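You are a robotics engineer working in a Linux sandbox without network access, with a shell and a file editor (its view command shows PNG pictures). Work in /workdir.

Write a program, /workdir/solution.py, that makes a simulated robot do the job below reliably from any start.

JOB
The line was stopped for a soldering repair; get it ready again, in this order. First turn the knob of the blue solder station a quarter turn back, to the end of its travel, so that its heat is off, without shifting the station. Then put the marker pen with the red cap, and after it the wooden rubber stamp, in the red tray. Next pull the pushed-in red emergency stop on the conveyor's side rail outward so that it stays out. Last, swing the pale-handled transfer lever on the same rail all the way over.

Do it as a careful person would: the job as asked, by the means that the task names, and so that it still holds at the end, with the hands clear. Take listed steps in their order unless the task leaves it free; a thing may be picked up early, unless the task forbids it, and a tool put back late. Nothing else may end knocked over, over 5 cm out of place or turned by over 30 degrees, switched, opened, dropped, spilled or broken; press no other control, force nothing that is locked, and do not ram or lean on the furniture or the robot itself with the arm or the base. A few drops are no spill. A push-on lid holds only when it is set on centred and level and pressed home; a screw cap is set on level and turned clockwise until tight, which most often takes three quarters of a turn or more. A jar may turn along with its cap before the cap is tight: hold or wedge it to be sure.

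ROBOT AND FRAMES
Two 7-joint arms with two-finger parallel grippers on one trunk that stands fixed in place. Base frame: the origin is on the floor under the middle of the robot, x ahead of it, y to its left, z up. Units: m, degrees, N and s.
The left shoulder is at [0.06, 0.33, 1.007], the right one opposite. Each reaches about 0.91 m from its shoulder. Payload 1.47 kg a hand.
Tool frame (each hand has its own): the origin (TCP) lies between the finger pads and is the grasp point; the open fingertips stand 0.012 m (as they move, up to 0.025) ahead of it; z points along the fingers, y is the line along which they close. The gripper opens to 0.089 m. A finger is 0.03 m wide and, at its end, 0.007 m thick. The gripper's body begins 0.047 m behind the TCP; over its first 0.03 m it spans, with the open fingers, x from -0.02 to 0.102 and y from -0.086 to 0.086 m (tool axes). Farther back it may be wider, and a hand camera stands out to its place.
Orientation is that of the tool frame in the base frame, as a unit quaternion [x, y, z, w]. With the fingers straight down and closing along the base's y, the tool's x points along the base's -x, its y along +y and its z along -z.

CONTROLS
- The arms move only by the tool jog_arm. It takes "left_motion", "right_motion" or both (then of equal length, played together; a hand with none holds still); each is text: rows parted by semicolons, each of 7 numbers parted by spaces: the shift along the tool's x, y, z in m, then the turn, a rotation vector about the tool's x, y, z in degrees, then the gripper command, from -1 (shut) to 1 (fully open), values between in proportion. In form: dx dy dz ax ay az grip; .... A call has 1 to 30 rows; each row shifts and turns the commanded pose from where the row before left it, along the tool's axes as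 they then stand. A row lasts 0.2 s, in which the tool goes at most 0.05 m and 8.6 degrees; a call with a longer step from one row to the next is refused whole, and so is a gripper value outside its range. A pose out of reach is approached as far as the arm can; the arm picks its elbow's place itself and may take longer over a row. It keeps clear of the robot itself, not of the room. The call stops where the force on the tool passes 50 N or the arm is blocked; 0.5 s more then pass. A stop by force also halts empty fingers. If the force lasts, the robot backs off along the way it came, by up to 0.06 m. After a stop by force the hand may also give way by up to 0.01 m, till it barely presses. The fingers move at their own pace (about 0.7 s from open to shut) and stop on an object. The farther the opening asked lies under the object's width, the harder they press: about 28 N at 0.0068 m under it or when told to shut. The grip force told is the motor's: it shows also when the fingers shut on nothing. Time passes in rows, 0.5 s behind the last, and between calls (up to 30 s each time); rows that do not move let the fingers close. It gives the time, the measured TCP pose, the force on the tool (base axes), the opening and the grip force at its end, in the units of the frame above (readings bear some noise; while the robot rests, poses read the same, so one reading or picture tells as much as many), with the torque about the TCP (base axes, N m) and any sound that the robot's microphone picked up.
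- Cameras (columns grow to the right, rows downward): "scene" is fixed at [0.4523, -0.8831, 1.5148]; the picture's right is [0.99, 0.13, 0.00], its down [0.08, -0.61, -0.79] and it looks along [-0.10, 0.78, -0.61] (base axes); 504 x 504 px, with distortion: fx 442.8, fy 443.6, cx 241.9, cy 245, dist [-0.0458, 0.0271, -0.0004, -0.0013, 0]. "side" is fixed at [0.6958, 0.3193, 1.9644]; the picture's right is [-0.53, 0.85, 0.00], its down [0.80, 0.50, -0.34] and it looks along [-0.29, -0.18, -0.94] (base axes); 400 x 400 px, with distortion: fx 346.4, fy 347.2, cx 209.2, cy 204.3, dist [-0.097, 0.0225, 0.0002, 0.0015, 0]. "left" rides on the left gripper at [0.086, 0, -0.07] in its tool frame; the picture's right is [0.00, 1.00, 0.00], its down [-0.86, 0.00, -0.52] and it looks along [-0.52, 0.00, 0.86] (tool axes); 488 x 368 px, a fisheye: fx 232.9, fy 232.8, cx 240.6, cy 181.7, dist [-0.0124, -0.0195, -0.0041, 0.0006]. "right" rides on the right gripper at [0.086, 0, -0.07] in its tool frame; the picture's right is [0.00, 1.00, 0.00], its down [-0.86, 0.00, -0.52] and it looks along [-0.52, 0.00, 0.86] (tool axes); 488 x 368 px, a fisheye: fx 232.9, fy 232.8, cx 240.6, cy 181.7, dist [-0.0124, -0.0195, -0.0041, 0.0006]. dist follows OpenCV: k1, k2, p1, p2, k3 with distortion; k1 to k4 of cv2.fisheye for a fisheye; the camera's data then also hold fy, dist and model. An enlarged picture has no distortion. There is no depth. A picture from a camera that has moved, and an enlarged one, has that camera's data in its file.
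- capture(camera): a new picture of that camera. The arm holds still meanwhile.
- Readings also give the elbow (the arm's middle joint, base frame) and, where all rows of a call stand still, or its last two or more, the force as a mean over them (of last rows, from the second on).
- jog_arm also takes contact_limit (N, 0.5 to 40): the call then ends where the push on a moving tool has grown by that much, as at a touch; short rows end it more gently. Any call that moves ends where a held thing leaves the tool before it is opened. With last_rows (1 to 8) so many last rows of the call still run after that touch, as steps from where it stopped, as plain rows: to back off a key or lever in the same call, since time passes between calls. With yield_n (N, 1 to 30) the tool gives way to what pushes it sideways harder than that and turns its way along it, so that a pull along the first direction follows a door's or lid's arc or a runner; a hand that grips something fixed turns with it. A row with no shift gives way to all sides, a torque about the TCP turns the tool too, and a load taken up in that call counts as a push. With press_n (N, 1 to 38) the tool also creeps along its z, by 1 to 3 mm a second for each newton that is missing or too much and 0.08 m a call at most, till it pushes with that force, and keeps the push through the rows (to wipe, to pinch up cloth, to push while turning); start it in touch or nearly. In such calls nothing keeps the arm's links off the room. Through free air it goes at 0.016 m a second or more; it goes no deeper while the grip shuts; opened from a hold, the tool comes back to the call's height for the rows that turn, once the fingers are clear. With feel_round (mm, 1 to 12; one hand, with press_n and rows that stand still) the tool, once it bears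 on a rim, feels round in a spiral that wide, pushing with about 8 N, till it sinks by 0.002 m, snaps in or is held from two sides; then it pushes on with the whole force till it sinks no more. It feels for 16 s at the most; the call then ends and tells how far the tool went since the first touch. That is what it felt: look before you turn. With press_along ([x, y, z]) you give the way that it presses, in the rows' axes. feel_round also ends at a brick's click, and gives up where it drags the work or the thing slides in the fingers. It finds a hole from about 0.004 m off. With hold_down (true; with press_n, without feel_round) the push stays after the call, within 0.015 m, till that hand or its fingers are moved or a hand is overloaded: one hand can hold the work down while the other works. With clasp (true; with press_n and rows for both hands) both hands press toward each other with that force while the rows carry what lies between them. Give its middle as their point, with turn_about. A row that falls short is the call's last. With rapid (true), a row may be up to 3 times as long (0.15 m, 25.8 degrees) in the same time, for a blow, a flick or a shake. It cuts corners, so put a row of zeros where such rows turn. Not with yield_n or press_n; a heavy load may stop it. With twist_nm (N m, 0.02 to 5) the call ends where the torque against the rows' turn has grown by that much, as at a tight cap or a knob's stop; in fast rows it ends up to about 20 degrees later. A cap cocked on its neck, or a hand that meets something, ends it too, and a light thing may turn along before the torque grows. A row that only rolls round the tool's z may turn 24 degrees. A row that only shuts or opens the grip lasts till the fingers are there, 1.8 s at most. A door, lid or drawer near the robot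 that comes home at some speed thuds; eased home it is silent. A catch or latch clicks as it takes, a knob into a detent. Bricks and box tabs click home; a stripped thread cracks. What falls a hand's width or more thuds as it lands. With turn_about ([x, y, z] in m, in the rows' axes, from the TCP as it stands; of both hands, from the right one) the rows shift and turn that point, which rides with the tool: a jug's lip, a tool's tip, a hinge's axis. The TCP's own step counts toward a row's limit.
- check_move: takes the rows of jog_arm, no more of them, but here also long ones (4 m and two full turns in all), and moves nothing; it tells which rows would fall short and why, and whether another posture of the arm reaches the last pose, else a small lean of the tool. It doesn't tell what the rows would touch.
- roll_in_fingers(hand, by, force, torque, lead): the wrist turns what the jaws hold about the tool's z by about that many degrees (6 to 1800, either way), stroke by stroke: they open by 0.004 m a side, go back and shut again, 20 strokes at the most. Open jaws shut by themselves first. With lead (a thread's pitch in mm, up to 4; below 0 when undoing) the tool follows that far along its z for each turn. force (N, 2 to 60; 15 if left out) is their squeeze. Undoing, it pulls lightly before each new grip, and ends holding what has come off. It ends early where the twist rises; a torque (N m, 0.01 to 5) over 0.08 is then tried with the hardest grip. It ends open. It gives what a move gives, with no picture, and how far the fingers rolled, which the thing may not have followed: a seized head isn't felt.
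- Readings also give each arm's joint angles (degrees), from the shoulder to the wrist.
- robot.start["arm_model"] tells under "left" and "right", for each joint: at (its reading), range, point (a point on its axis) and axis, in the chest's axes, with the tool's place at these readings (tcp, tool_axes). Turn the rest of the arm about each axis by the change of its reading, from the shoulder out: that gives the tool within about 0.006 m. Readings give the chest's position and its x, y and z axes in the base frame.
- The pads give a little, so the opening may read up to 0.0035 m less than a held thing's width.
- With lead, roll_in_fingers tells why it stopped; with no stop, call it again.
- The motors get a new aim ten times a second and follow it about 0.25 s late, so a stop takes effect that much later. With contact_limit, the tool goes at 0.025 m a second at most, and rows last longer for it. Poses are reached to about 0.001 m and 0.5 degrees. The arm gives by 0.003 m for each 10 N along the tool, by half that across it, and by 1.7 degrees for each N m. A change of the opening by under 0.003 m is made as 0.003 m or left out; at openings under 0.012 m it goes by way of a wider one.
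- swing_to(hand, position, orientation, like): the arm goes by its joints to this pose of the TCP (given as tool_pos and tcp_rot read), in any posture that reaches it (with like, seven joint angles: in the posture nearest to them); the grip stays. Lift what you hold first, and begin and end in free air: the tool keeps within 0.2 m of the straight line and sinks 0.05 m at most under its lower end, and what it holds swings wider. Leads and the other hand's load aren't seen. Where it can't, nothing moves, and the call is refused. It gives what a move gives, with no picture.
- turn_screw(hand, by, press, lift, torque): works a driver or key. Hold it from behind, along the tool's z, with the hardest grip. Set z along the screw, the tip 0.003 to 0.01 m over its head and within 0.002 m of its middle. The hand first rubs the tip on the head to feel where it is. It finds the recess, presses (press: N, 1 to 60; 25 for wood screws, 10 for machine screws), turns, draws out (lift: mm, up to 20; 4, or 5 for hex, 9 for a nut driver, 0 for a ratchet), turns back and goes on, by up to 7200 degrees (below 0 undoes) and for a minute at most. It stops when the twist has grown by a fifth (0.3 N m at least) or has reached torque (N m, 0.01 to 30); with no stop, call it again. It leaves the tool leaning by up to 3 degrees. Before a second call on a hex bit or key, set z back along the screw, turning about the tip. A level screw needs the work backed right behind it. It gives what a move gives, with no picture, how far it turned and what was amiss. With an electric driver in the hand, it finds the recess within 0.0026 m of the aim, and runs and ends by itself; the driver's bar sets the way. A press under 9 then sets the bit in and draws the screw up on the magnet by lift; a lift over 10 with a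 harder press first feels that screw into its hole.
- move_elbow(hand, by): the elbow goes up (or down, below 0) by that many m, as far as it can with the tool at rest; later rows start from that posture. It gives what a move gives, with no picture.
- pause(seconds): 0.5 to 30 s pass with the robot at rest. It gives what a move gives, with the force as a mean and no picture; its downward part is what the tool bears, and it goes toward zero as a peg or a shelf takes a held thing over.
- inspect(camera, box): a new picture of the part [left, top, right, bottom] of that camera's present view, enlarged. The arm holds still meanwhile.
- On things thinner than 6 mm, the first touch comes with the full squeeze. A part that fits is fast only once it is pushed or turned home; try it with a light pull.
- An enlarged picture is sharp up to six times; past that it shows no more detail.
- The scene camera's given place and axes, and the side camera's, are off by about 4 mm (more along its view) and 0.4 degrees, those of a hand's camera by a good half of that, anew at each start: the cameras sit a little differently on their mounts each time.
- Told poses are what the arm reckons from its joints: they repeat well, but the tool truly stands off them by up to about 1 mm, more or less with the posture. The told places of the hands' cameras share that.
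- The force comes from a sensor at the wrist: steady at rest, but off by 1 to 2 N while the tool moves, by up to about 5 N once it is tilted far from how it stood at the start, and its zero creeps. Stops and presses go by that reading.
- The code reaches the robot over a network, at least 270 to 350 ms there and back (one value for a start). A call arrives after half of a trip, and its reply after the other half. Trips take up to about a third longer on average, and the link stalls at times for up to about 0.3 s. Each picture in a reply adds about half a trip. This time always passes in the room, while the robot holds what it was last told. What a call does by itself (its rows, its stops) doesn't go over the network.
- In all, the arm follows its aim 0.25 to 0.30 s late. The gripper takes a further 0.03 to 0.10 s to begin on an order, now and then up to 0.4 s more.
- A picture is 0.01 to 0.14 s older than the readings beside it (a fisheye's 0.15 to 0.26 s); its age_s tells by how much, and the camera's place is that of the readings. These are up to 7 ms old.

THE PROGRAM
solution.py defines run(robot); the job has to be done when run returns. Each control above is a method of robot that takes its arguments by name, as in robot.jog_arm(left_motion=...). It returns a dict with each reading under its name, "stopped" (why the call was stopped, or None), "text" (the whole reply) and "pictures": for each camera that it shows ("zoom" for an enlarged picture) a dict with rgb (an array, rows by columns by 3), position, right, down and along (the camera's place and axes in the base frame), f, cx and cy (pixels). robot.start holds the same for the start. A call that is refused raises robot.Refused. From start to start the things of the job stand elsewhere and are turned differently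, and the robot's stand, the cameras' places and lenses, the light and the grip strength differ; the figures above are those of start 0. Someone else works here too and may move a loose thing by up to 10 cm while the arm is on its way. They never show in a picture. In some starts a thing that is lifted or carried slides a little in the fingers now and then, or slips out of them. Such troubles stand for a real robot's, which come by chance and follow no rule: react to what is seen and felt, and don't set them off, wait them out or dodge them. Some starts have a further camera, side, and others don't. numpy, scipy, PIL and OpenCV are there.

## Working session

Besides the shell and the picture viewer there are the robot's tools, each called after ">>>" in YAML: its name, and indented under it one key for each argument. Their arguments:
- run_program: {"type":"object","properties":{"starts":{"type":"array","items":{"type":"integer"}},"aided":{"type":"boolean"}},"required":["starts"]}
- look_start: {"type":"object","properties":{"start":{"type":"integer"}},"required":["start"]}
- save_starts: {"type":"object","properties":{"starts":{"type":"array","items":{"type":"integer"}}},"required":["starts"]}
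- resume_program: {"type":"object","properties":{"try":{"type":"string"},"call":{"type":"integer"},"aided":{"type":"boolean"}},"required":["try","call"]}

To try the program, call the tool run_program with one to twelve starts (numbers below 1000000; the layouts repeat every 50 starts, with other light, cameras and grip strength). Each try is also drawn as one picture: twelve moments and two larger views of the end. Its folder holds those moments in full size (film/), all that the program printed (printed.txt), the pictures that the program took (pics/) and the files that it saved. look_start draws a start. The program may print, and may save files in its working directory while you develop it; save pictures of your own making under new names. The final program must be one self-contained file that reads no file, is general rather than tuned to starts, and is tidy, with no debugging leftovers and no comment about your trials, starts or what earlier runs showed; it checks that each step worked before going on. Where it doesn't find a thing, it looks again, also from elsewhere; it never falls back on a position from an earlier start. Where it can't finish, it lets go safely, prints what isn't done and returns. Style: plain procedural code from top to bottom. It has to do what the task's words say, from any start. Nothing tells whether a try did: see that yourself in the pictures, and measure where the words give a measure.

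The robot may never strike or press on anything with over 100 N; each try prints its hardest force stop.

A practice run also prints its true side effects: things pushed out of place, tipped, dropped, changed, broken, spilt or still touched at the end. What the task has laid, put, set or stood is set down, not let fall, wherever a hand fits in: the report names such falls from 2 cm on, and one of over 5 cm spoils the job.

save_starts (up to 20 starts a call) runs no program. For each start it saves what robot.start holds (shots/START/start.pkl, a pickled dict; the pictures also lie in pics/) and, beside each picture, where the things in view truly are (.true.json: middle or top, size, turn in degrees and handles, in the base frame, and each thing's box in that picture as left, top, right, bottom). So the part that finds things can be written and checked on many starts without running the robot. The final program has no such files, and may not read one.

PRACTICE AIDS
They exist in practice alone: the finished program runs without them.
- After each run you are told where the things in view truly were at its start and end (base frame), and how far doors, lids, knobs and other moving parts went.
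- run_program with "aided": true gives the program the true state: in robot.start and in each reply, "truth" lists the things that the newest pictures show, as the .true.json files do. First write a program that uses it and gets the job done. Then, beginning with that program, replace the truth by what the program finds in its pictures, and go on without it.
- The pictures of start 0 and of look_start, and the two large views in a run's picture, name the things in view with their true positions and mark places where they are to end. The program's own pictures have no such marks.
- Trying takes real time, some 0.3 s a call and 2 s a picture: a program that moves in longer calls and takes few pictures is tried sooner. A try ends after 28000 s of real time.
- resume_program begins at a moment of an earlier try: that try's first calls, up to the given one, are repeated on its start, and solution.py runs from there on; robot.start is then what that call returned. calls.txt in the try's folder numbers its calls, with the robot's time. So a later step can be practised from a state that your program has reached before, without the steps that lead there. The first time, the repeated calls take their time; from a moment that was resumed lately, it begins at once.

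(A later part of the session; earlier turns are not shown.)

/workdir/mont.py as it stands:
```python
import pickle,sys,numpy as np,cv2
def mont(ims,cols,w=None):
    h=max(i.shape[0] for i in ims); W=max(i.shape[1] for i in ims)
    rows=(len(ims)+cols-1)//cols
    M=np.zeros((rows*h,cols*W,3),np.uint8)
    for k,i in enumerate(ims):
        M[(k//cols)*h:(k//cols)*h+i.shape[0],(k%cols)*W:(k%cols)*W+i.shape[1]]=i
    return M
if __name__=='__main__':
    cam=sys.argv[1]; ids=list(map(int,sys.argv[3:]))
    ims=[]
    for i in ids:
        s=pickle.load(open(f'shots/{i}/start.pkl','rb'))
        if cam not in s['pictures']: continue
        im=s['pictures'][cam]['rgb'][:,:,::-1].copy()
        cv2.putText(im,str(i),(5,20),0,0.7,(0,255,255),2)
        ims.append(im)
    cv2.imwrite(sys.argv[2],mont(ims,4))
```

```bash
cd /workdir && cat src/e_move.py src/f_tasks.py
```

```text
# ---------------------------------------------------------------- moving

def require(condition, trouble):
    if not condition:
        raise RuntimeError(trouble)


def pose_of(rig, hand):
    rotation = Rotation.from_quat(rig.readings[hand + "_tcp_rot"]).as_matrix()
    return np.array(rig.readings[hand + "_tool_pos"]), rotation


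def force_on(rig, hand):
    return np.array(rig.readings[hand + "_ft_force"])


def holds(rig, hand, width):
    return abs(rig.readings[hand + "_gripper_width"] - width) < 0.005


def settle(rig, hand, reply, goal):
    """Takes in a move's readings and tells whether the hand got to its goal."""
    rig.readings.update(reply)
    actual = pose_of(rig, hand)
    arrived = (not reply["stopped"] and length(turn_between(goal[1], actual[1])) < 3
               and length(goal[0] - actual[0]) < 0.0025 + 0.0004 * length(force_on(rig, hand)))
    rig.aim[hand] = goal if arrived else actual
    return arrived


def eased(steps):
    """Shares of a move, row by row, easing in and out and at no time faster than that many even steps."""
    times = np.linspace(0, 1, int(1.5 * steps) + 2)[1:]
    return times * times * (3 - 2 * times)


def glide(start, goal, step=0.04, spin=0.0):
    """Poses from start to goal, with spin degrees of the turn made about the vertical."""
    tilt = turn_between(turn(Z, spin) @ start[1], goal[1])
    return [(start[0] + share * (goal[0] - start[0]),
             Rotation.from_rotvec(share * tilt, degrees=True).as_matrix() @ turn(Z, share * spin) @ start[1])
            for share in eased(max(length(goal[0] - start[0]) / step, (abs(spin) + length(tilt)) / 8))]


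def follow(rig, hand, poses, **limits):
    """Moves a hand through the poses; tells whether it got to the last one."""
    grip = 2 * rig.opening[hand] / OPEN - 1
    for index in range(0, len(poses), 30):
        stretch, rows = poses[index:index + 30], []
        for first, second in zip([rig.aim[hand], *stretch], stretch):
            shift, rotation = relative(first, second)
            rows.append(" ".join(f"{value:.6f}" for value in (*shift, *turn_between(LEVEL, rotation), grip)))
        reply = rig.robot.jog_arm(**{hand + "_motion": ";".join(rows)}, **limits)
        if not settle(rig, hand, reply, stretch[-1]):
            return False
    return True


def go(rig, hand, goal, step=0.04, **limits):
    return follow(rig, hand, glide(rig.aim[hand], goal, step), **limits)


def reach(rig, hand, goal):
    """A move through free air that has to end at or close to its goal."""
    if not go(rig, hand, goal):
        go(rig, hand, goal, contact_limit=8)
    require(length(goal[0] - rig.aim[hand][0]) < 0.015, f"the {hand} arm can't get where it should")


def set_fingers(rig, hand, opening):
    rig.opening[hand] = opening
    follow(rig, hand, [rig.aim[hand]] * 2)


def drawn_up(rig, hand, pose, height):
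    """A tool pose drawn back along the fingers to at least that height over the bench, and in to the arm's reach."""
    pose = backed(pose, max(0, (pose[0][2] - rig.bench - height) / pose[1][2, 2]))
    arm = wrist_of(hand, pose) - SHOULDERS[hand]
    excess = max(0, 1 - np.sqrt(0.635 ** 2 - arm[2] ** 2) / length(arm[:2]))
    return pose[0] - excess * arm * [1, 1, 0], pose[1]


def withdraw(rig, hand, height):
    if rig.aim[hand][0][2] < rig.bench + height - 0.01:
        reach(rig, hand, drawn_up(rig, hand, rig.aim[hand], height))


def swing(rig, hand, goal, posture=None):
    """Takes a hand to a pose by its joints, high over the work and by default with the elbow up."""
    withdraw(rig, hand, SWING_HEIGHT)
    high = drawn_up(rig, hand, goal, SWING_HEIGHT)
    arm, twist = wound(hand, high)
    posture = posture or [-arm if hand == "left" else arm, -10, 0, 120, 0, 85, -twist]
    reply = rig.robot.swing_to(hand=hand, position=high[0].tolist(), like=[float(angle) for angle in posture],
                               orientation=Rotation.from_matrix(high[1]).as_quat().tolist())
    if not settle(rig, hand, reply, high) or length(goal[0] - high[0]) > 0.01:
        reach(rig, hand, goal)


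def travel(rig, goal):
    """Takes the left hand and its load up, across and down, high enough to clear what is on the bench."""
    start, fingers, load = rig.aim["left"], finger_points(rig.opening["left"]), None
    if rig.load:
        load = rig.load.name
        fingers = np.vstack([fingers, inward(rig.load.pose, KINDS[load].points)])
    spin = sum(wound("left", goal)) - sum(wound("left", start))
    tallest = max(outward(rig.things[name], KINDS[name].points)[:, 2].max()
                  for name in ("tray", *HANDLES) if name != load)
    for height in tallest + np.arange(0.02, 0.14, 0.015):
        first, last = (raised(pose, max(0, height - outward(pose, fingers)[:, 2].min())) for pose in (start, goal))
        across = glide(first, last, 0.035, spin)
        if all(clearance(rig, arm_points(pose, fingers), load) > 0.018 for pose in across):
            break
    return follow(rig, "left", glide(start, first, 0.03) + across + glide(last, goal, 0.03))


# ---------------------------------------------------------------- looking

def look(rig, hand, enlarged=False):
    """A new picture from a hand's camera, or an enlarged one of the middle of its view."""
    camera = rig.cameras[hand]
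    if enlarged:
        box = [int(place) + side for side in (-70, 70) for place in camera.middle]
        picture = rig.robot.inspect(camera=hand, box=box)["pictures"]["zoom"]
    else:
        picture = rig.robot.capture(camera=hand)["pictures"][hand]
    return prepare(picture, pose_of(rig, hand), camera, rig.readings[hand + "_gripper_width"])


def survey(rig, hand, picture, sought=None, lost=False):
    """Tells whether the picture shows the sought thing, and notes its place and, on the bench, the others'.
    A thing is looked for near where it was; only if it is new or lost, also in the hand's whole field."""
    middle, half_width = FIELDS[hand]
    shown = False
    for name in ON_BENCH if hand == "left" else [sought]:
        if rig.load and name == rig.load.name:
            continue
        last, pose = rig.things.get(name), None
        if last and name != sought:
            pose = confirm([picture], name, last)
        if last and not pose:
            pose = spot(picture, name, rig, last, 0.22)
        if not pose and (not last or (lost and name == sought)):
            pose = spot(picture, name, rig, (middle, LEVEL), half_width)
        if pose:
            rig.things[name], shown = pose, shown or name == sought
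    return shown


def vantage(rig, hand, number):
    """One of a hand's high poses from which to look over its part of the room."""
    arm, distance, heading, pitch = VANTAGES[hand][number]
    position = SHOULDERS[hand] + distance * turn(Z, arm) @ X
    return np.array([*position[:2], rig.bench + SWING_HEIGHT]), facing(heading, pitch)


def find(rig, hand, name):
    """Looks for a thing from where the hand is and then from elsewhere; gives the picture that shows it."""
    for number in range(len(VANTAGES[hand]) + 1):
        if number:
            swing(rig, hand, vantage(rig, hand, number - 1))
        picture = look(rig, hand)
        if survey(rig, hand, picture, name, lost=number > 0):
            return picture
    raise RuntimeError(f"the {name} is nowhere to be seen")


# ---------------------------------------------------------------- the heat knob

def knob_hand(foot, roll, back=0.0):
    """Tool pose that holds the knob from above, rolled clockwise about the knob's axis."""
    rolled = (foot[0], foot[1] @ turn(X, roll))
    return backed(chain(rolled, (np.array([-0.025, 0, 0.0143]), facing(180, -15))), back)


def knob_view(rig, foot, roll):
    reach(rig, "left", knob_hand(foot, roll, 0.05))
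    return look(rig, "left", enlarged=True)


def study_knob(rig):
    """The knob's foot and its angle from off, measured in two close views."""
    for _ in range(4):
        foot = raised(rig.things["solder station"], KNOB_HEIGHT)
        swing(rig, "left", knob_hand(foot, 0, 0.17), KNOB_POSTURE)
        find(rig, "left", "solder station")
        foot = raised(rig.things["solder station"], KNOB_HEIGHT)
        if length(knob_hand(foot, 0, 0.17)[0] - rig.aim["left"][0]) > 0.03:
            continue
        pictures = [knob_view(rig, foot, roll) for roll in (-22, 22)]
        foot = fit_knob(pictures, foot)
        angles = [pointer_angle(picture, foot) for picture in pictures] if foot else [None]
        if None not in angles and abs(angles[0] - angles[1]) < 8:
            return foot, np.mean(angles)
    raise RuntimeError("the knob can't be made out")


def turn_knob(rig, foot, amount):
    """Turns the knob anticlockwise in strokes, and ends with the fingers open round it."""
    strokes = int(np.ceil(amount / 48))
    half = amount / strokes / 2
    stroke = [knob_hand(foot, half * (1 - 2 * share)) for share in eased(2 * half / 6)]
    rig.opening["left"] = KNOB_WIDTH + 0.011
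    reach(rig, "left", knob_hand(foot, half, 0.04))
    ready = go(rig, "left", knob_hand(foot, half), 0.006, contact_limit=4)
    for number in range(strokes):
        if not ready or (number and not follow(rig, "left", [*stroke[-2::-1], knob_hand(foot, half)])):
            return
        set_fingers(rig, "left", KNOB_WIDTH - 0.0055)
        ready = holds(rig, "left", KNOB_WIDTH) and follow(rig, "left", stroke)
        set_fingers(rig, "left", KNOB_WIDTH + 0.01)


def switch_heat_off(rig):
    find(rig, "left", "solder station")
    for _ in range(3):
        foot, angle = study_knob(rig)
        set_bench(rig, foot[0][2] - KNOB_HEIGHT)
        if abs(angle) > KNOB_OFF:
            turn_knob(rig, foot, angle % 360 + 3)
            reach(rig, "left", backed(rig.aim["left"], 0.05))
            picture = look(rig, "left", enlarged=True)
            foot = fit_knob([picture], foot)
            angle = pointer_angle(picture, foot) if foot else None
        rig.opening["left"] = OPEN
        if angle is not None and abs(angle) <= KNOB_OFF:
            return
    raise RuntimeError("the knob doesn't go to its end")


# ---------------------------------------------------------------- the marker and the stamp

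def make_room(rig, name):
    """Slides the tray, once and not far, away from a thing that lies too close to it for the fingers."""
    options = [] if rig.nudged else nudges(rig, name)
    require(options, f"the hand has no way to bring the {name} into the tray")
    _, first, last = min(options, key=lambda option: option[0])
    rig.opening["left"] = 0
    if travel(rig, raised(first, 0.03)) and go(rig, "left", first, 0.006, contact_limit=4):
        rig.nudged = True
        go(rig, "left", last, 0.005, contact_limit=10)
        go(rig, "left", (rig.aim["left"][0] + 0.25 * (first[0] - last[0]), last[1]))


def close_in(rig, tool, width):
    """Brings the open fingers round a thing, by touch where they come near the surface; tells whether they are."""
    surface, advance = surface_under(rig, tool[0]), fingertip(width) - fingertip(rig.opening["left"])
    by_touch = outward(tool, finger_points(width))[:, 2].min() < surface + 0.004
    start, goal = backed(tool, 0.04), raised(tool, -0.005 - advance)
    path = glide(rig.aim["left"], start, 0.008) + glide(start, tool, 0.006)
    touched = not follow(rig, "left", path + (glide(tool, goal, 0.002) if by_touch else []), contact_limit=4)
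    if rig.aim["left"][0][2] > tool[0][2] + 0.007:
        return False
    if by_touch:
        set_bench(rig, rig.bench + outward(rig.aim["left"], finger_points(rig.opening["left"]))[:, 2].min() - surface)
    return not (touched or by_touch) or go(rig, "left", raised(rig.aim["left"], advance + 0.002))


def pick(rig, name):
    """Closes the left hand on a thing, looking again from over it and from close by; tells whether it holds it."""
    choice = plan(rig, name, grips(rig, name))
    if choice:
        rig.opening["left"] = choice[0].opening
        travel(rig, backed(chain(rig.things[name], choice[0].pose), 0.13))
        find(rig, "left", name)
        choice = plan(rig, name, grips(rig, name))
    if not choice:
        make_room(rig, name)
        return False
    grip = choice[0]
    rig.opening["left"] = grip.opening
    if not travel(rig, backed(chain(rig.things[name], grip.pose), 0.05)):
        return False
    pose = confirm([look(rig, "left")], name, rig.things[name])
    if pose is None:
        return False
    rig.things[name] = pose
    if not close_in(rig, chain(pose, grip.pose), grip.width):
        return False
    set_fingers(rig, "left", 0)
    if not holds(rig, "left", grip.width):
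        set_fingers(rig, "left", grip.opening)
        return False
    rig.load = SimpleNamespace(name=name, pose=relative(rig.things[name], rig.aim["left"]), width=grip.width, cost=0)
    return True


def lower(rig, tool):
    """Lowers the load till it rests; tells whether that is no higher than the tool pose has it."""
    if go(rig, "left", raised(tool, 0.008), 0.006, contact_limit=3):
        fingers = outward(tool, finger_points(rig.load.width + RELEASE))
        room = fingers[:, 2].min() - surface_under(rig, tool[0])
        go(rig, "left", raised(tool, -min(0.025, room)), 0.002, contact_limit=3)
    return rig.aim["left"][0][2] - tool[0][2] < 0.012


def let_go(rig):
    rig.things[rig.load.name] = chain(rig.aim["left"], relative(rig.load.pose, (np.zeros(3), LEVEL)))
    set_fingers(rig, "left", rig.load.width + RELEASE)
    rig.load = None


def put_back(rig):
    """Sets the load down where it was taken from."""
    tool = chain(rig.things[rig.load.name], rig.load.pose)
    if travel(rig, raised(tool, 0.04)):
        lower(rig, tool)


def deliver(rig, name):
    """Carries the load to the tray and lowers it onto the floor there, unless it slips out on the way.
    If it can't be set down there as it is held, it is put back."""
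    for attempt in range(3):
        choice = plan(rig, name, [rig.load])
        if not choice:
            break
        tool = choice[1]
        arrived = travel(rig, raised(tool, TRAY_RIM + 0.016))
        if not holds(rig, "left", rig.load.width):
            return
        tray = confirm([look(rig, "left")], "tray", rig.things["tray"], least_share=0.3) if arrived else None
        if tray:
            tool, rig.things["tray"] = chain(tray, relative(rig.things["tray"], tool)), tray
        if arrived and (tray or attempt) and (lower(rig, tool) or not holds(rig, "left", rig.load.width)):
            return
        withdraw(rig, "left", 0.17)
        find(rig, "left", "tray")
    put_back(rig)


def put_in_tray(rig, name):
    for _ in range(12):
        if pick(rig, name):
            deliver(rig, name)
            let_go(rig)
        withdraw(rig, "left", 0.15)
        find(rig, "left", name)
        if in_tray(rig, outward(rig.things[name], KINDS[name].points)).all():
            return
    raise RuntimeError(f"the {name} doesn't stay in the hand or in the tray")


def put_marker_in_tray(rig):
    swing(rig, "left", vantage(rig, "left", 0))
    survey(rig, "left", look(rig, "left"))
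    for name in ON_BENCH:
        if name not in rig.things:
            find(rig, "left", name)
    put_in_tray(rig, "marker")


def put_stamp_in_tray(rig):
    put_in_tray(rig, "stamp")
    swing(rig, "left", vantage(rig, "left", 2))


# ---------------------------------------------------------------- the emergency stop and the lever

def rail_of(rig):
    """Direction of the rail from the stop toward the bench."""
    along = rig.things["emergency stop"][1][:, 0]
    return along * np.sign(along[1])


def measure(rig, name, standoff, vantages):
    """Fixes a control's place by a far view and one from its standoff, where the hand stays; gives that view."""
    rig.opening["right"] = OPEN
    for number in vantages:
        swing(rig, "right", vantage(rig, "right", number))
        far = find(rig, "right", name)
        if go(rig, "right", standoff(rig)):
            near = look(rig, "right")
            pose = confirm([far, near], name, rig.things[name], (0.003, 0.003, 0.004, 2))
            if pose:
                rig.things[name] = pose
                return near
        del rig.things[name]
    raise RuntimeError(f"the {name} can't be made out")


def stop_hand(rig, depth):
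    """Tool pose, leaning away from the lever, with the fingertips that deep under the top of the stop's cap."""
    rotation = facing(bearing(-rail_of(rig)), -25)
    lowest = (finger_points(STOP_WIDTH) @ rotation[2]).min()
    return rig.things["emergency stop"][0] - (depth + lowest) * Z, rotation


def stop_standoff(rig):
    return backed(stop_hand(rig, 0.015), 0.06)


def stop_height(rig, picture):
    pose = confirm([picture], "emergency stop", rig.things["emergency stop"], (0, 0, 0.004, 0))
    require(pose, "the emergency stop can't be made out")
    return pose[0][2]


def pull_stop(rig):
    pushed_in, out = stop_height(rig, measure(rig, "emergency stop", stop_standoff, (0, 2, 3))), 0.0
    standoff, rig.opening["right"] = rig.aim["right"], STOP_WIDTH + 0.021
    for depth in (0.015, 0.012, 0.018, 0.009):
        tool = stop_hand(rig, depth - out)
        reach(rig, "right", backed(tool, 0.04))
        if go(rig, "right", tool, 0.006, contact_limit=4):
            set_fingers(rig, "right", 0)
            if holds(rig, "right", STOP_WIDTH):
                go(rig, "right", raised(rig.aim["right"], STOP_TRAVEL + 0.003 - out), 0.003, contact_limit=15)
            set_fingers(rig, "right", STOP_WIDTH + 0.021)
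        reach(rig, "right", standoff)
        out = stop_height(rig, look(rig, "right")) - pushed_in
        if out > STOP_TRAVEL - 0.003:
            return
    raise RuntimeError("the stop doesn't stay out")


def lever_at(rig, angle):
    """Pose of the lever when it is swung by an angle along the rail, away from the stop."""
    return rig.things["lever"][0], turn(np.cross(Z, rail_of(rig)), angle)


def lever_hand(rig, angle, lean=LEVER_THROW / 2):
    """Tool pose that holds the end of the lever, which swivels between the fingers."""
    return outward(lever_at(rig, angle), LEVER_GRIP * Z), facing(bearing(-rail_of(rig)), lean)


def lever_arc(rig, first, last, step):
    return [lever_hand(rig, first + share * (last - first)) for share in eased(abs(last - first) / step)]


def lever_standoff(rig):
    return backed(lever_hand(rig, 0, 0), 0.09)


def lever_angle(rig, picture):
    """How far over the picture shows the lever."""
    views = views_of([picture], "lever", lever_at(rig, LEVER_THROW / 2))
    angle = max(range(-4, LEVER_THROW + 8), key=lambda angle: gain(views, LEVER, lever_at(rig, angle)))
    require(likeness(views, LEVER[:2], lever_at(rig, angle)) > LIKE_ENOUGH, "the lever can't be made out")
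    return angle


def swing_lever(rig):
    measure(rig, "lever", lever_standoff, (1, 0, 3))
    rig.opening["right"], angle = LEVER_WIDTH + 0.03, 0
    for _ in range(3):
        reach(rig, "right", backed(lever_hand(rig, angle), 0.045))
        if go(rig, "right", lever_hand(rig, angle), 0.006, contact_limit=4):
            set_fingers(rig, "right", 0)
            if holds(rig, "right", LEVER_WIDTH):
                near = max(angle, LEVER_THROW - 5)
                if follow(rig, "right", lever_arc(rig, angle, near, 4)):
                    follow(rig, "right", lever_arc(rig, near, LEVER_THROW + 4, 1), contact_limit=7)
            set_fingers(rig, "right", LEVER_WIDTH + 0.03)
        withdraw(rig, "right", 0.17)
        angle = lever_angle(rig, look(rig, "right"))
        if angle > LEVER_THROW - 5:
            withdraw(rig, "right", 0.22)
            return
        reach(rig, "right", backed(lever_hand(rig, angle), 0.09))
    raise RuntimeError("the lever doesn't stay over")


# ---------------------------------------------------------------- the job

def set_up(robot):
    """Reads the start: the hands and their cameras."""
    rig = SimpleNamespace(robot=robot, readings=dict(robot.start), aim={}, opening={}, cameras={}, things={},
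                          bench=BENCH_GUESS, load=None, nudged=False)
    for hand in SHOULDERS:
        rig.aim[hand], rig.opening[hand] = pose_of(rig, hand), OPEN
        picture = robot.start["pictures"].get(hand) or robot.capture(camera=hand)["pictures"][hand]
        rig.cameras[hand] = calibrate(picture, rig.aim[hand])
    return rig


def stand_down(rig):
    """Sets down what is held, opens the hands and draws them clear."""
    if rig.load:
        put_back(rig)
    for hand in SHOULDERS:
        set_fingers(rig, hand, min(OPEN, rig.readings[hand + "_gripper_width"] + 0.015))
        withdraw(rig, hand, 0.2)


def run(robot):
    steps = [("turn the heat off", switch_heat_off), ("put the marker in the tray", put_marker_in_tray),
             ("put the stamp in the tray", put_stamp_in_tray), ("pull the emergency stop out", pull_stop),
             ("swing the lever over", swing_lever)]
    rig = set_up(robot)
    try:
        swing(rig, "right", vantage(rig, "right", 2))
        while steps:
            steps[0][1](rig)
            print("Done:", steps.pop(0)[0])
    except (RuntimeError, robot.Refused) as trouble:
        print(f"Stopped: {trouble}. Not done:", "; ".join(title for title, _ in steps))
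        try:
            stand_down(rig)
        except (RuntimeError, robot.Refused) as hindrance:
            print(f"The hands could not be drawn clear: {hindrance}")
```

```bash
cd /workdir && cat debug_tail.py stress_tail.py stress_base.py ed.py sl.py k6.py k9.py lg.sh; ls runs runs/012*
```

```text
# ======== development logging only ========
import sys as _sys
np.set_printoptions(precision=4, suppress=True, linewidth=200)
_N = [0]
_LOG = open("log.txt", "w", buffering=1)
_print = print


def print(*a):
    _print(*a, file=_LOG)
    if a and str(a[0]).startswith(("Stopped", "The hands", "!!")):
        _print(*a)


_TRUTH = {}
_NAMES = {"marker": "marker pen", "stamp": "rubber stamp", "tray": "red reject tray", "solder station": "solder station heat knob",
          "emergency stop": "emergency stop", "lever": "transfer lever"}


def _who():
    f, names = _sys._getframe(2), []
    while f and f.f_code.co_name != "run" and len(names) < 6:
        if f.f_code.co_name not in ("follow", "go", "<listcomp>", "wrapped", "<genexpr>"):
            names.append(f.f_code.co_name)
        f = f.f_back
    return "<".join(names[:3])


def _truth(reply):
    for t in reply.get("truth", []):
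        _TRUTH[t["name"]] = t


def _state():
    out = []
    for n, t in _TRUTH.items():
        key = (t.get("centre", t.get("top")), t.get("yaw"), t.get("tilt"), t.get("now"))
        if _TRUTH_OLD.get(n) != key:
            _TRUTH_OLD[n] = key
            out.append("%s=%s" % (n.split()[-1], [k for k in key if k is not None]))
    return (" TRUTH " + " ".join(out)) if out else ""


_TRUTH_OLD = {}


class _Spy:
    def __init__(self, robot):
        self._robot, self.start, self.Refused = robot, robot.start, robot.Refused
        _truth(robot.start)
        print(_state())

    def __getattr__(self, name):
        def call(**kw):
            _N[0] += 1
            try:
                r = getattr(self._robot, name)(**kw)
            except self.Refused as e:
                print(_N[0], name, "REFUSED", e, _who())
                raise
            _truth(r)
            h = kw.get("hand") or ("left" if "left_motion" in kw else "right" if "right_motion" in kw else None)
            if h and h + "_tool_pos" in r:
                rows = len(kw.get(h + "_motion", "").split(";"))
                print("%3d t%5.1f %s %s r%d %s p%s F%s w%.4f J%s%s%s%s" % (
                    _N[0], r["time_s"], h[0], name[:5], rows, _who(), r[h + "_tool_pos"], r[h + "_ft_force"], r[h + "_gripper_width"],
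                    [round(a) for a in r[h + "_joint angles"]], " STOPPED " + str(r["stopped"]) if r["stopped"] else "",
                    "".join(" " + l for l in r["text"].split("\n") if l.startswith("heard")), _state()))
            else:
                print("%3d %s %s%s" % (_N[0], name, _who(), _state()))
            return r
        return call


def _err(name, pose):
    t = _TRUTH.get(_NAMES[name])
    if pose is None:
        return "None"
    s = "%s yaw %.1f%s" % (pose[0], bearing(pose[1][:, 0]), "" if pose[1][2, 2] > 0.8 else " LYING")
    if t:
        s += " err %s" % ((pose[0] - np.array(t.get("pivot", t.get("centre", t.get("top")))))[:2] * 1000).round(1)
    return s


def _wrap(name, show):
    inner = globals()[name]

    def wrapped(*a, **k):
        r = inner(*a, **k)
        text = show(a, r)
        if text:
            print("      ", name, text)
        return r
    globals()[name] = wrapped


_wrap("spot", lambda a, r: "%s %s%s" % (a[1], _err(a[1], r), "" if r is None else " like %.2f" % likeness(views_of([a[0]], a[1], r), KINDS[a[1]].parts, r)))
_wrap("confirm", lambda a, r: "%s %s%s" % (a[1], _err(a[1], r), " like %.2f" % likeness(views_of(a[0], a[1], r or a[2]), KINDS[a[1]].parts, r or a[2], 0.3)))
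_wrap("fit_knob", lambda a, r: _err("solder station", r))
_wrap("pointer_angle", lambda a, r: str(r))
_wrap("lever_angle", lambda a, r: str(r))
_wrap("settle", lambda a, r: "" if r else "NOT ARRIVED by %s %s" % ((a[0].aim[a[1]][0] - a[3][0]) * 1000, turn_between(a[3][1], a[0].aim[a[1]][1]).round(1)))
_wrap("plan", lambda a, r: "None" if r is None else "w%.0f/%.0f tilt %.0f twist %.0f at %s in tray %s" % (r[0].width*1000, getattr(r[0],"opening",0)*1000,
    np.degrees(np.arccos(-r[1][1][2, 2])), wound("left", r[1])[1], r[1][0], inward(a[0].things["tray"], r[1][0])))


def _inhand(a, r):
    rig = a[0]
    if not rig.load or _NAMES[rig.load.name] not in _TRUTH:
        return ""
    t = _TRUTH[_NAMES[rig.load.name]]
    tool = pose_of(rig, "left")
    pose = chain(tool, relative(rig.load.pose, (np.zeros(3), LEVEL)))
    centre = outward(pose, 0.038 * Z * (rig.load.name == "stamp"))
    return "IN HAND off by (tool axes) %s yaw %.0f vs %s tilt %s" % (
        ((np.array(t["centre"]) - centre) @ tool[1] * 1000).round(1), bearing(pose[1][:, 0]), t.get("yaw"), t.get("tilt"))


_wrap("look", _inhand)
_wrap("nudges", lambda a, r: "NUDGES %d" % len(r))
_run = run


def run(robot):
    _run(_Spy(robot))


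# ======== development only: own drops, to practise the recovery ========
_follow = follow
_DROPS = {"marker": 0, "stamp": 3}
_RNG = [None]


def follow(rig, hand, poses, **limits):
    if rig.load and not limits and len(poses) > 9 and _DROPS[rig.load.name] > 0 and _who().startswith("travel<deliver"):
        _DROPS[rig.load.name] -= 1
        tray = rig.things["tray"]
        near = [i for i, p in enumerate(poses) if np.all(np.abs(inward(tray, p[0])[:2]) < TRAY_INSIDE + 0.0)]
        last = near[0] if near else len(poses) - 2
        k = int(_RNG[0].integers(max(3, last // 2), max(5, last + 1)))
        poses = poses[:min(k + 3, 30)]
        rows = []
        for i, (first, second) in enumerate(zip([rig.aim[hand], *poses], poses)):
            shift, rotation = relative(first, second)
            grip = -1 if i < k else 2 * (rig.load.width + 0.013) / OPEN - 1
            rows.append(" ".join(f"{value:.6f}" for value in (*shift, *turn_between(LEVEL, rotation), grip)))
        print("   INJECTED DROP at row", k)
        settle(rig, hand, rig.robot.jog_arm(left_motion=";".join(rows)), poses[-1])
        if holds(rig, "left", rig.load.width):
            set_fingers(rig, "left", rig.load.width + 0.013)
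        return False
    return _follow(rig, hand, poses, **limits)


_grips = grips
_FAV = {}


def grips(rig, name):
    options = _grips(rig, name)
    fav = _FAV.setdefault(_DROPS[name], _RNG[0].permutation([0.06, 0.03, 0.076, 0.02]).tolist())
    for o in options:
        if name == "stamp":
            o.cost += 4 * (fav.index(o.width) if o.width in fav else 3)
    return options


def run(robot):
    robot = _Spy(robot)
    _RNG[0] = np.random.default_rng(int(abs(robot.start["left_tool_pos"][0] * 1e4 + robot.start["pictures"]["left"]["rgb"].mean() * 1e3)))
    rig = set_up(robot)
    try:
        swing(rig, "right", vantage(rig, "right", 2))
        put_marker_in_tray(rig)
        print("Done: marker")
        put_stamp_in_tray(rig)
        print("Done: stamp")
    except (RuntimeError, robot.Refused) as trouble:
        print(f"Stopped: {trouble}.")
        stand_down(rig)


# ======== development only: own drops, to practise the recovery ========
_follow = follow
_DROPS = {"marker": 3, "stamp": 5}
_RNG = [None]


def follow(rig, hand, poses, **limits):
    if rig.load and not limits and len(poses) > 9 and _DROPS[rig.load.name] > 0 and _who().startswith("travel<deliver"):
        _DROPS[rig.load.name] -= 1
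        tray = rig.things["tray"]
        near = [i for i, p in enumerate(poses) if np.all(np.abs(inward(tray, p[0])[:2]) < TRAY_INSIDE + 0.0)]
        last = near[0] if near else len(poses) - 2
        k = int(_RNG[0].integers(max(3, last // 2), max(5, last + 1)))
        poses = poses[:min(k + 3, 30)]
        rows = []
        for i, (first, second) in enumerate(zip([rig.aim[hand], *poses], poses)):
            shift, rotation = relative(first, second)
            grip = -1 if i < k else 2 * (rig.load.width + 0.013) / OPEN - 1
            rows.append(" ".join(f"{value:.6f}" for value in (*shift, *turn_between(LEVEL, rotation), grip)))
        print("   INJECTED DROP at row", k)
        settle(rig, hand, rig.robot.jog_arm(left_motion=";".join(rows)), poses[-1])
        if holds(rig, "left", rig.load.width):
            set_fingers(rig, "left", rig.load.width + 0.013)
        return False
    return _follow(rig, hand, poses, **limits)


def run(robot):
    robot = _Spy(robot)
    _RNG[0] = np.random.default_rng(int(abs(robot.start["left_tool_pos"][0] * 1e4 + robot.start["pictures"]["left"]["rgb"].mean() * 1e3)))
    rig = set_up(robot)
    try:
        swing(rig, "right", vantage(rig, "right", 2))
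        put_marker_in_tray(rig)
        print("Done: marker")
        put_stamp_in_tray(rig)
        print("Done: stamp")
    except (RuntimeError, robot.Refused) as trouble:
        print(f"Stopped: {trouble}.")
        stand_down(rig)
def sub(f,a,b):
    s=open(f).read(); assert s.count(a)==1,(f,a,s.count(a)); open(f,'w').write(s.replace(a,b))
# short log of a stress try
import re,sys
for run in sys.argv[1:]:
    print('==',run); out=[]
    for l in open(f'runs/{run}/log.txt'):
        l=l.rstrip()
        if re.search(r'INJECTED|NUDGES|Done|Stopped|plan None',l): out.append(l.strip())
        elif re.match(r'\s*\d+ t',l):
            m=re.match(r'\s*(\d+) t\s*[\d.]+ [lr] (\w+) r\d+ (\S+) p(\[.*?\]) F(\[.*?\]) w(\S+)',l)
            t=re.findall(r'(pen|stamp|tray)=(\[\[.*?\].*?\])',l); t=[a+'='+b for a,b in t if not(a=='tray' and '0.769' in b)]
            stop='STOP'+('(force)' if 'passed its' in l else '(slip)' if 'left the' in l else '') if 'STOPPED' in l else ''
            if (t or stop) and re.match('travel|close_in|make_room|set_f|lower|wrapped|reach',m[3]) and (stop not in('STOP',) or t or 'close_in' not in m[3] and 'lower' not in m[3]): out.append(f'{m[1]} {m[3].split("<put")[0]} p{m[4]} w{m[6]} {stop} '+' '.join(t))
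        elif re.search(r'spot (stamp|marker)',l): out.append('     '+l.strip())
    print('\n'.join(out))
import re,glob,os,ast,sys,numpy as np,kin
m=kin.load(0,'left')
def swivel(q):
    p,R,A,P=kin.fk(m,np.array(q,float)); S,E,W=P[1],P[3],P[5]
    u=(W-S)/np.linalg.norm(W-S); up=np.array([0,0,1.])-u*u[2]; up/=np.linalg.norm(up); left=np.cross(up,u)
    e=E-S; return np.degrees(np.arctan2(e@left,e@up)),E
for d in sorted(glob.glob('runs/'+sys.argv[1]+'*')):
    f=d+'/log.txt' if os.path.exists(d+'/log.txt') else d+'/printed.txt'
    t=open(f).read(); k=re.search(r'knob=\[(\[.*?\])',t)[1]
    t=t.split('Done: turn')[0]
    out=[]
    for l in t.split('\n'):
        mm=re.match(r'\s*(\d+) t\s*[\d.]+ l .* J(\[.*?\])',l)
        if mm and 'set_fingers' not in l:
            q=ast.literal_eval(mm[2]); s,E=swivel(q); out.append('%4.0f/%4d/%4d'%(s,q[0],q[6]))
    print(d[5:].ljust(12),k[1:-8].ljust(13),'|'.join(out))
import re,glob,sys,ast
import numpy as np
for f in sorted(glob.glob('runs/%s*/log.txt'%sys.argv[1])):
    for h in 'lr':
        J=[(int(l.split()[0]),ast.literal_eval(re.search(r'J(\[.*?\])',l)[1])) for l in open(f) if re.search(r' %s (jog_a|swing) '%h,l) and 'knob' not in l and 'switch_heat' not in l]
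        if not J: continue
        A=np.array([j for _,j in J]); bad=[n for n,j in J if max(abs(j[0]),abs(j[2]),abs(j[4]),abs(j[6]))>=170]
        if h=='l' or bad: print(f[5:-8],h,'min',A.min(0),'max',A.max(0),'at limit:',bad[:8])
#!/bin/sh
# lg.sh run from to
sed -n "/$2/,/$3/p" runs/$1/log.txt | grep -v "solder station None\| capture \|settle NOT" | sed 's/<put_in_tray//; s/<put_[a-z]*_in_tray//; s/jog_a //; s/ STOPPED stopped in row/ STOP/; s/(left hand): //; s/(right hand): //; s/the force on the tool changed by as much.*as far[a-z ,;]*/touch /; s/the commanded pose is now the measured one//' | if [ "$4" = j ]; then cat; else sed 's/ J\[[^]]*\]//'; fi | cut -c1-240
runs:
002_start0
003_start0
004_start6
005_start0
006_start0
006_start4
007_start0
007_start4
007_start6
008_start1
008_start2
008_start3
008_start5
008_start7
008_start8
009_start10
009_start11
009_start12
009_start13
009_start14
009_start15
009_start16
009_start17
009_start18
009_start19
009_start5
009_start9
010_start10
010_start11
010_start12
010_start19
010_start5
010_start50
010_start51
010_start52
010_start53
010_start54
010_start56
010_start57
011_start0
011_start1
011_start2
011_start3
011_start4
011_start6
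011_start7
011_start8
012_start0
012_start11
012_start13
012_start15
012_start2
012_start3
012_start5
012_start6
012_start7
012_start9

runs/012_start0:
calls.txt
film
film.png
log.txt
pics
printed.txt
solution.py

runs/012_start11:
calls.txt
film
film.png
log.txt
pics
printed.txt
solution.py

runs/012_start13:
calls.txt
film
film.png
log.txt
pics
printed.txt
solution.py

runs/012_start15:
calls.txt
film
film.png
log.txt
pics
printed.txt
solution.py

runs/012_start2:
calls.txt
film
film.png
log.txt
pics
printed.txt
solution.py

runs/012_start3:
calls.txt
film
film.png
log.txt
pics
printed.txt
solution.py

runs/012_start5:
calls.txt
film
film.png
log.txt
pics
printed.txt
solution.py

runs/012_start6:
calls.txt
film
film.png
log.txt
pics
printed.txt
solution.py

runs/012_start7:
calls.txt
film
film.png
log.txt
pics
printed.txt
solution.py

runs/012_start9:
calls.txt
film
film.png
log.txt
pics
printed.txt
solution.py
```

```bash
cd /workdir && cat kin.py p3.py dev.py
```

```text
import numpy as np,pickle
from scipy.spatial.transform import Rotation as Rot
def rot(a,deg):
    a=np.asarray(a,float); a=a/np.linalg.norm(a); t=np.radians(deg)
    K=np.array([[0,-a[2],a[1]],[a[2],0,-a[0]],[-a[1],a[0],0]])
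    return np.eye(3)+np.sin(t)*K+(1-np.cos(t))*K@K
def load(i,h):
    s=pickle.load(open(f'shots/{i}/start.pkl','rb')); m=s['arm_model'][h]
    c=np.array(s['chest position'])
    return dict(at=np.array(m['at']),ax=np.array(m['axis']),pt=np.array(m['point'])+c,tcp=np.array(m['tcp'])+c,R=np.array(m['tool_axes']).T,rng=np.array(m['range']))
def fk(m,q):
    R=np.eye(3);t=np.zeros(3);A=[];P=[]
    for i in range(7):
        A.append(R@m['ax'][i]);P.append(R@m['pt'][i]+t)
        Ri=rot(m['ax'][i],q[i]-m['at'][i]); t=R@(m['pt'][i]-Ri@m['pt'][i])+t; R=R@Ri
    return R@m['tcp']+t,R@m['R'],np.array(A),np.array(P)
def ik(m,p,R,q0,it=60,pull=0.1):
    q=np.array(q0,float); q0=q.copy()
    for k in range(it):
        pp,RR,A,P=fk(m,q)
        e=np.r_[p-pp,0.25*Rot.from_matrix(R@RR.T).as_rotvec()]
        if np.linalg.norm(e)<2e-4: break
        J=np.vstack([np.cross(A,pp-P).T,0.25*A.T])
        dq=np.degrees(J.T@np.linalg.solve(J@J.T+1e-4*np.eye(6),e))
        dq*=min(1,20/np.abs(dq).max())
        q=np.clip(q+dq,m['rng'][:,0]+1,m['rng'][:,1]-1)
    return q,np.linalg.norm(e)
DOWN=np.diag([-1.,1,-1])
if __name__=='__main__':
    np.set_printoptions(precision=3,suppress=True,linewidth=160)
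    m=load(0,'left'); r=load(0,'right')
    print(fk(m,[56.0, -71.8, -89.2, 143.4, -87.4, 52.2, -157.9])[:2])
    for mm in (m,r):
        p,R,A,P=fk(mm,np.zeros(7)); print(p,R,A,P,sep='\n')
    for q4 in (-3,0,10,20,30,60,90,120,140,150,160,170,181):
        q=m['at'].copy();q[3]=q4;P=fk(m,q)[3];print(q4,np.linalg.norm(P[5]-P[1]).round(3),end='; ')
    print()
    for i in range(0,20,3):
        s=pickle.load(open(f'shots/{i}/start.pkl','rb'));print(s['left_joint angles'],s['right_joint angles'])
# planner check for dropped things; half of them lie close by the tray
from dev import *
import sys,collections
from multiprocessing import Pool
seed=int(sys.argv[1]); N=int(sys.argv[2]); which=sys.argv[3:] or list(HANDLES)
def layout(i):
    rng=np.random.default_rng(seed*100+i); out=[]
    T=geo.truth(i); rig=SimpleNamespace(bench=0.765,things={n:truepose(T,n) for n in ON_BENCH},load=None,opening={'left':0.03})
    rig.aim={'left':vantage(rig,'left',0)}
    for name in HANDLES:
        home=rig.things[name]; grip,tool=plan(rig,name,grips(rig,name))
        for k in range(N if name in which else 0):
            while True:
                p=home[0]+rng.uniform(0,1)*(tool[0]-home[0])+turn(Z,rng.uniform(0,360))@X*rng.uniform(0,0.13)
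                rest,lift=KINDS[name].rests[rng.integers(len(KINDS[name].rests))]
                pose=(np.array([*p[:2],0.765+lift]),turn(Z,rng.uniform(0,360))@rest)
                pts=outward(pose,KINDS[name].points); gap=clearance(rig,pts,name)
                if p[0]>rig.things['solder station'][0][0]-0.09 and p[1]>-0.07 and gap>0.0005 and not in_tray(rig,pts).any() and (k%2 or gap<0.015): break
            rig.things[name]=pose; t=time.time()
            g=grips(rig,name); r=plan(rig,name,g); res='nogrip' if not g else 'noberth' if not r else 'w%.0f%s'%(r[0].width*1000,' narrow' if r[0].opening<min(OPEN,r[0].width+0.024)-1e-4 else '')
            if r:
                new=chain(r[1],relative(r[0].pose,(np.zeros(3),LEVEL))); fall=outward(new,KINDS[name].points)[:,2].min()-0.769
                if fall>0.02: res+=' on top'
            else: res+=' shove' if nudges(rig,name) else ' STUCK'
            out.append((i,name,res,k%2,time.time()-t,dict(rig.things),gap))
        rig.things[name]=chain(tool,relative(grip.pose,(np.zeros(3),LEVEL)))
    return out
if __name__=='__main__':
    with Pool(2) as p: R=sum(p.map(layout,range(20),chunksize=1),[])
    for i,name,res,k,t,things,gap in R:
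        pose=things[name]
        if res.startswith('no') and 'shove' not in res: print(i,name,res,'gap %.3f r %.2f tray r %.2f up'%(gap,length((pose[0]-SHOULDERS['left'])[:2]),length((things['tray'][0]-SHOULDERS['left'])[:2])),pose[1][2].round(1),'%.1fs'%t)
    for name in which:
        for k in (1,0): print(name,'any' if k else 'close',sorted(collections.Counter(r[2] for r in R if r[1]==name and r[3]==k).items()))
    print('time',np.percentile([r[4] for r in R],[50,90,100]).round(1)); pickle.dump(R,open('bad.pkl','wb'))
import glob,sys
src=''.join(open(f).read() for f in sorted(glob.glob('/workdir/src/[a-f]_*.py')))
exec(compile(src,'src','exec'))
import geo,pickle,time
from mont import mont
np.set_printoptions(precision=4,suppress=True,linewidth=170)
def showview(view,parts,pose,pic,scale=2,txt=''):
    o=(np.arange(view.size)-(view.size-1)/2)*view.step
    c,r=project(pic,view.centre+o[:,None,None]*X+o[None,:,None]*Y)
    im=cv2.remap(pic['rgb'],c.astype(np.float32),r.astype(np.float32),cv2.INTER_LINEAR)[:,:,::-1].copy()
    ev=cv2.cvtColor(((view.evidence[[p for p in parts if len(p)==2][-1][0]]+1)*127).astype(np.uint8),cv2.COLOR_GRAY2BGR)
    out=[]
    for a in (im,ev):
        a=cv2.resize(a,None,fx=scale,fy=scale,interpolation=cv2.INTER_NEAREST)
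        if pose is not None:
            l=cv2.resize(paint(view,parts,pose),None,fx=scale,fy=scale,interpolation=cv2.INTER_NEAREST)
            for k in range(1,len(parts)+1):
                cs,_=cv2.findContours((l==k).astype(np.uint8),cv2.RETR_LIST,cv2.CHAIN_APPROX_NONE); cv2.drawContours(a,cs,-1,(0,255,0),1)
        out.append(a)
    out=np.hstack(out); cv2.putText(out,txt,(3,12),0,0.42,(0,255,255),1)
    return out
def tool(s,h): return np.array(s[h+'_tool_pos']),Rotation.from_quat(s[h+'_tcp_rot']).as_matrix()
_c={}
def cal(i,h):
    if (i,h) not in _c: s=geo.start(i); _c[i,h]=calibrate(s['pictures'][h],tool(s,h))
    return _c[i,h]
def startpic(i,h):
    s=geo.start(i); return prepare(s['pictures'][h],tool(s,h),cal(i,h),OPEN)
def toolof(pic):
    A=np.array([pic['right'],pic['down'],pic['along']]); B=np.array([[0,1,0],[-0.855,0,-0.518],[-0.518,0,0.855]])
    return (None,A.T@B)
def runcal(run,h):
    if (run,h) not in _c:
        p=geo.loadpic(glob.glob(f'runs/{run}/pics/000_{h}.png')[0]); R=toolof(p)[1]
        _c[run,h]=calibrate(p,(p['position']-R@CAM,R))
    return _c[run,h]
def _cam():
    s=geo.start(1);p,R=tool(s,'left'); return R.T@(s['pictures']['left']['position']-p)
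CAM=_cam()
import re,os
def runinfo(run):
    """picture number -> (call number, opening at that time, log line)"""
    d=f'runs/{run}'
    ns=sorted({int(os.path.basename(f)[:3]) for f in glob.glob(d+'/pics/*.png')})[1:]
    w={'l':OPEN,'r':OPEN}; out={0:(0,dict(w))}
    for l in open(d+'/log.txt' if os.path.exists(d+'/log.txt') else d+'/printed.txt'):
        m=re.match(r'\s*(\d+) t\s*[\d.]+ ([lr]) .* w(0\.\d+) ',l)
        if m: w[m[2]]=float(m[3])
        m=re.match(r'\s*(\d+) (capture|inspect) ',l)
        if m and ns: out[ns.pop(0)]=(int(m[1]),dict(w))
    return out
def runpic(run,n,h):
    p=geo.loadpic(glob.glob(f'runs/{run}/pics/{n:03d}_{h if n==0 else "*"}.png')[0]); R=toolof(p)[1]
    return prepare(p,(p['position']-R@CAM,R),runcal(run,h),runinfo(run).get(n,(0,{'l':OPEN,'r':OPEN}))[1][h[0]])
def callpic(run,call,h):
    return runpic(run,[n for n,v in runinfo(run).items() if v[0]==call][0],h)
def truepose(T,name):
    if name=='solder station': return np.array(T['solder station heat knob']['pivot'])-0.028*Z,np.eye(3)
    if name=='tray': t=T['red reject tray']; return np.array([*t.get('top',t.get('centre'))[:2],0.765]),turn(Z,t['yaw'])
    if name=='marker': t=T['marker pen']; return np.array(t['centre']),turn(Z,t['yaw'])
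    if name=='stamp': t=T['rubber stamp']; return np.array([*t['centre'][:2],0.765]),turn(Z,t['yaw'])
    if name=='emergency stop': return np.array(T[name]['centre'])+0.011*Z,turn(Z,90)
    if name=='lever': return np.array(T['transfer lever']['pivot']),np.eye(3)
```

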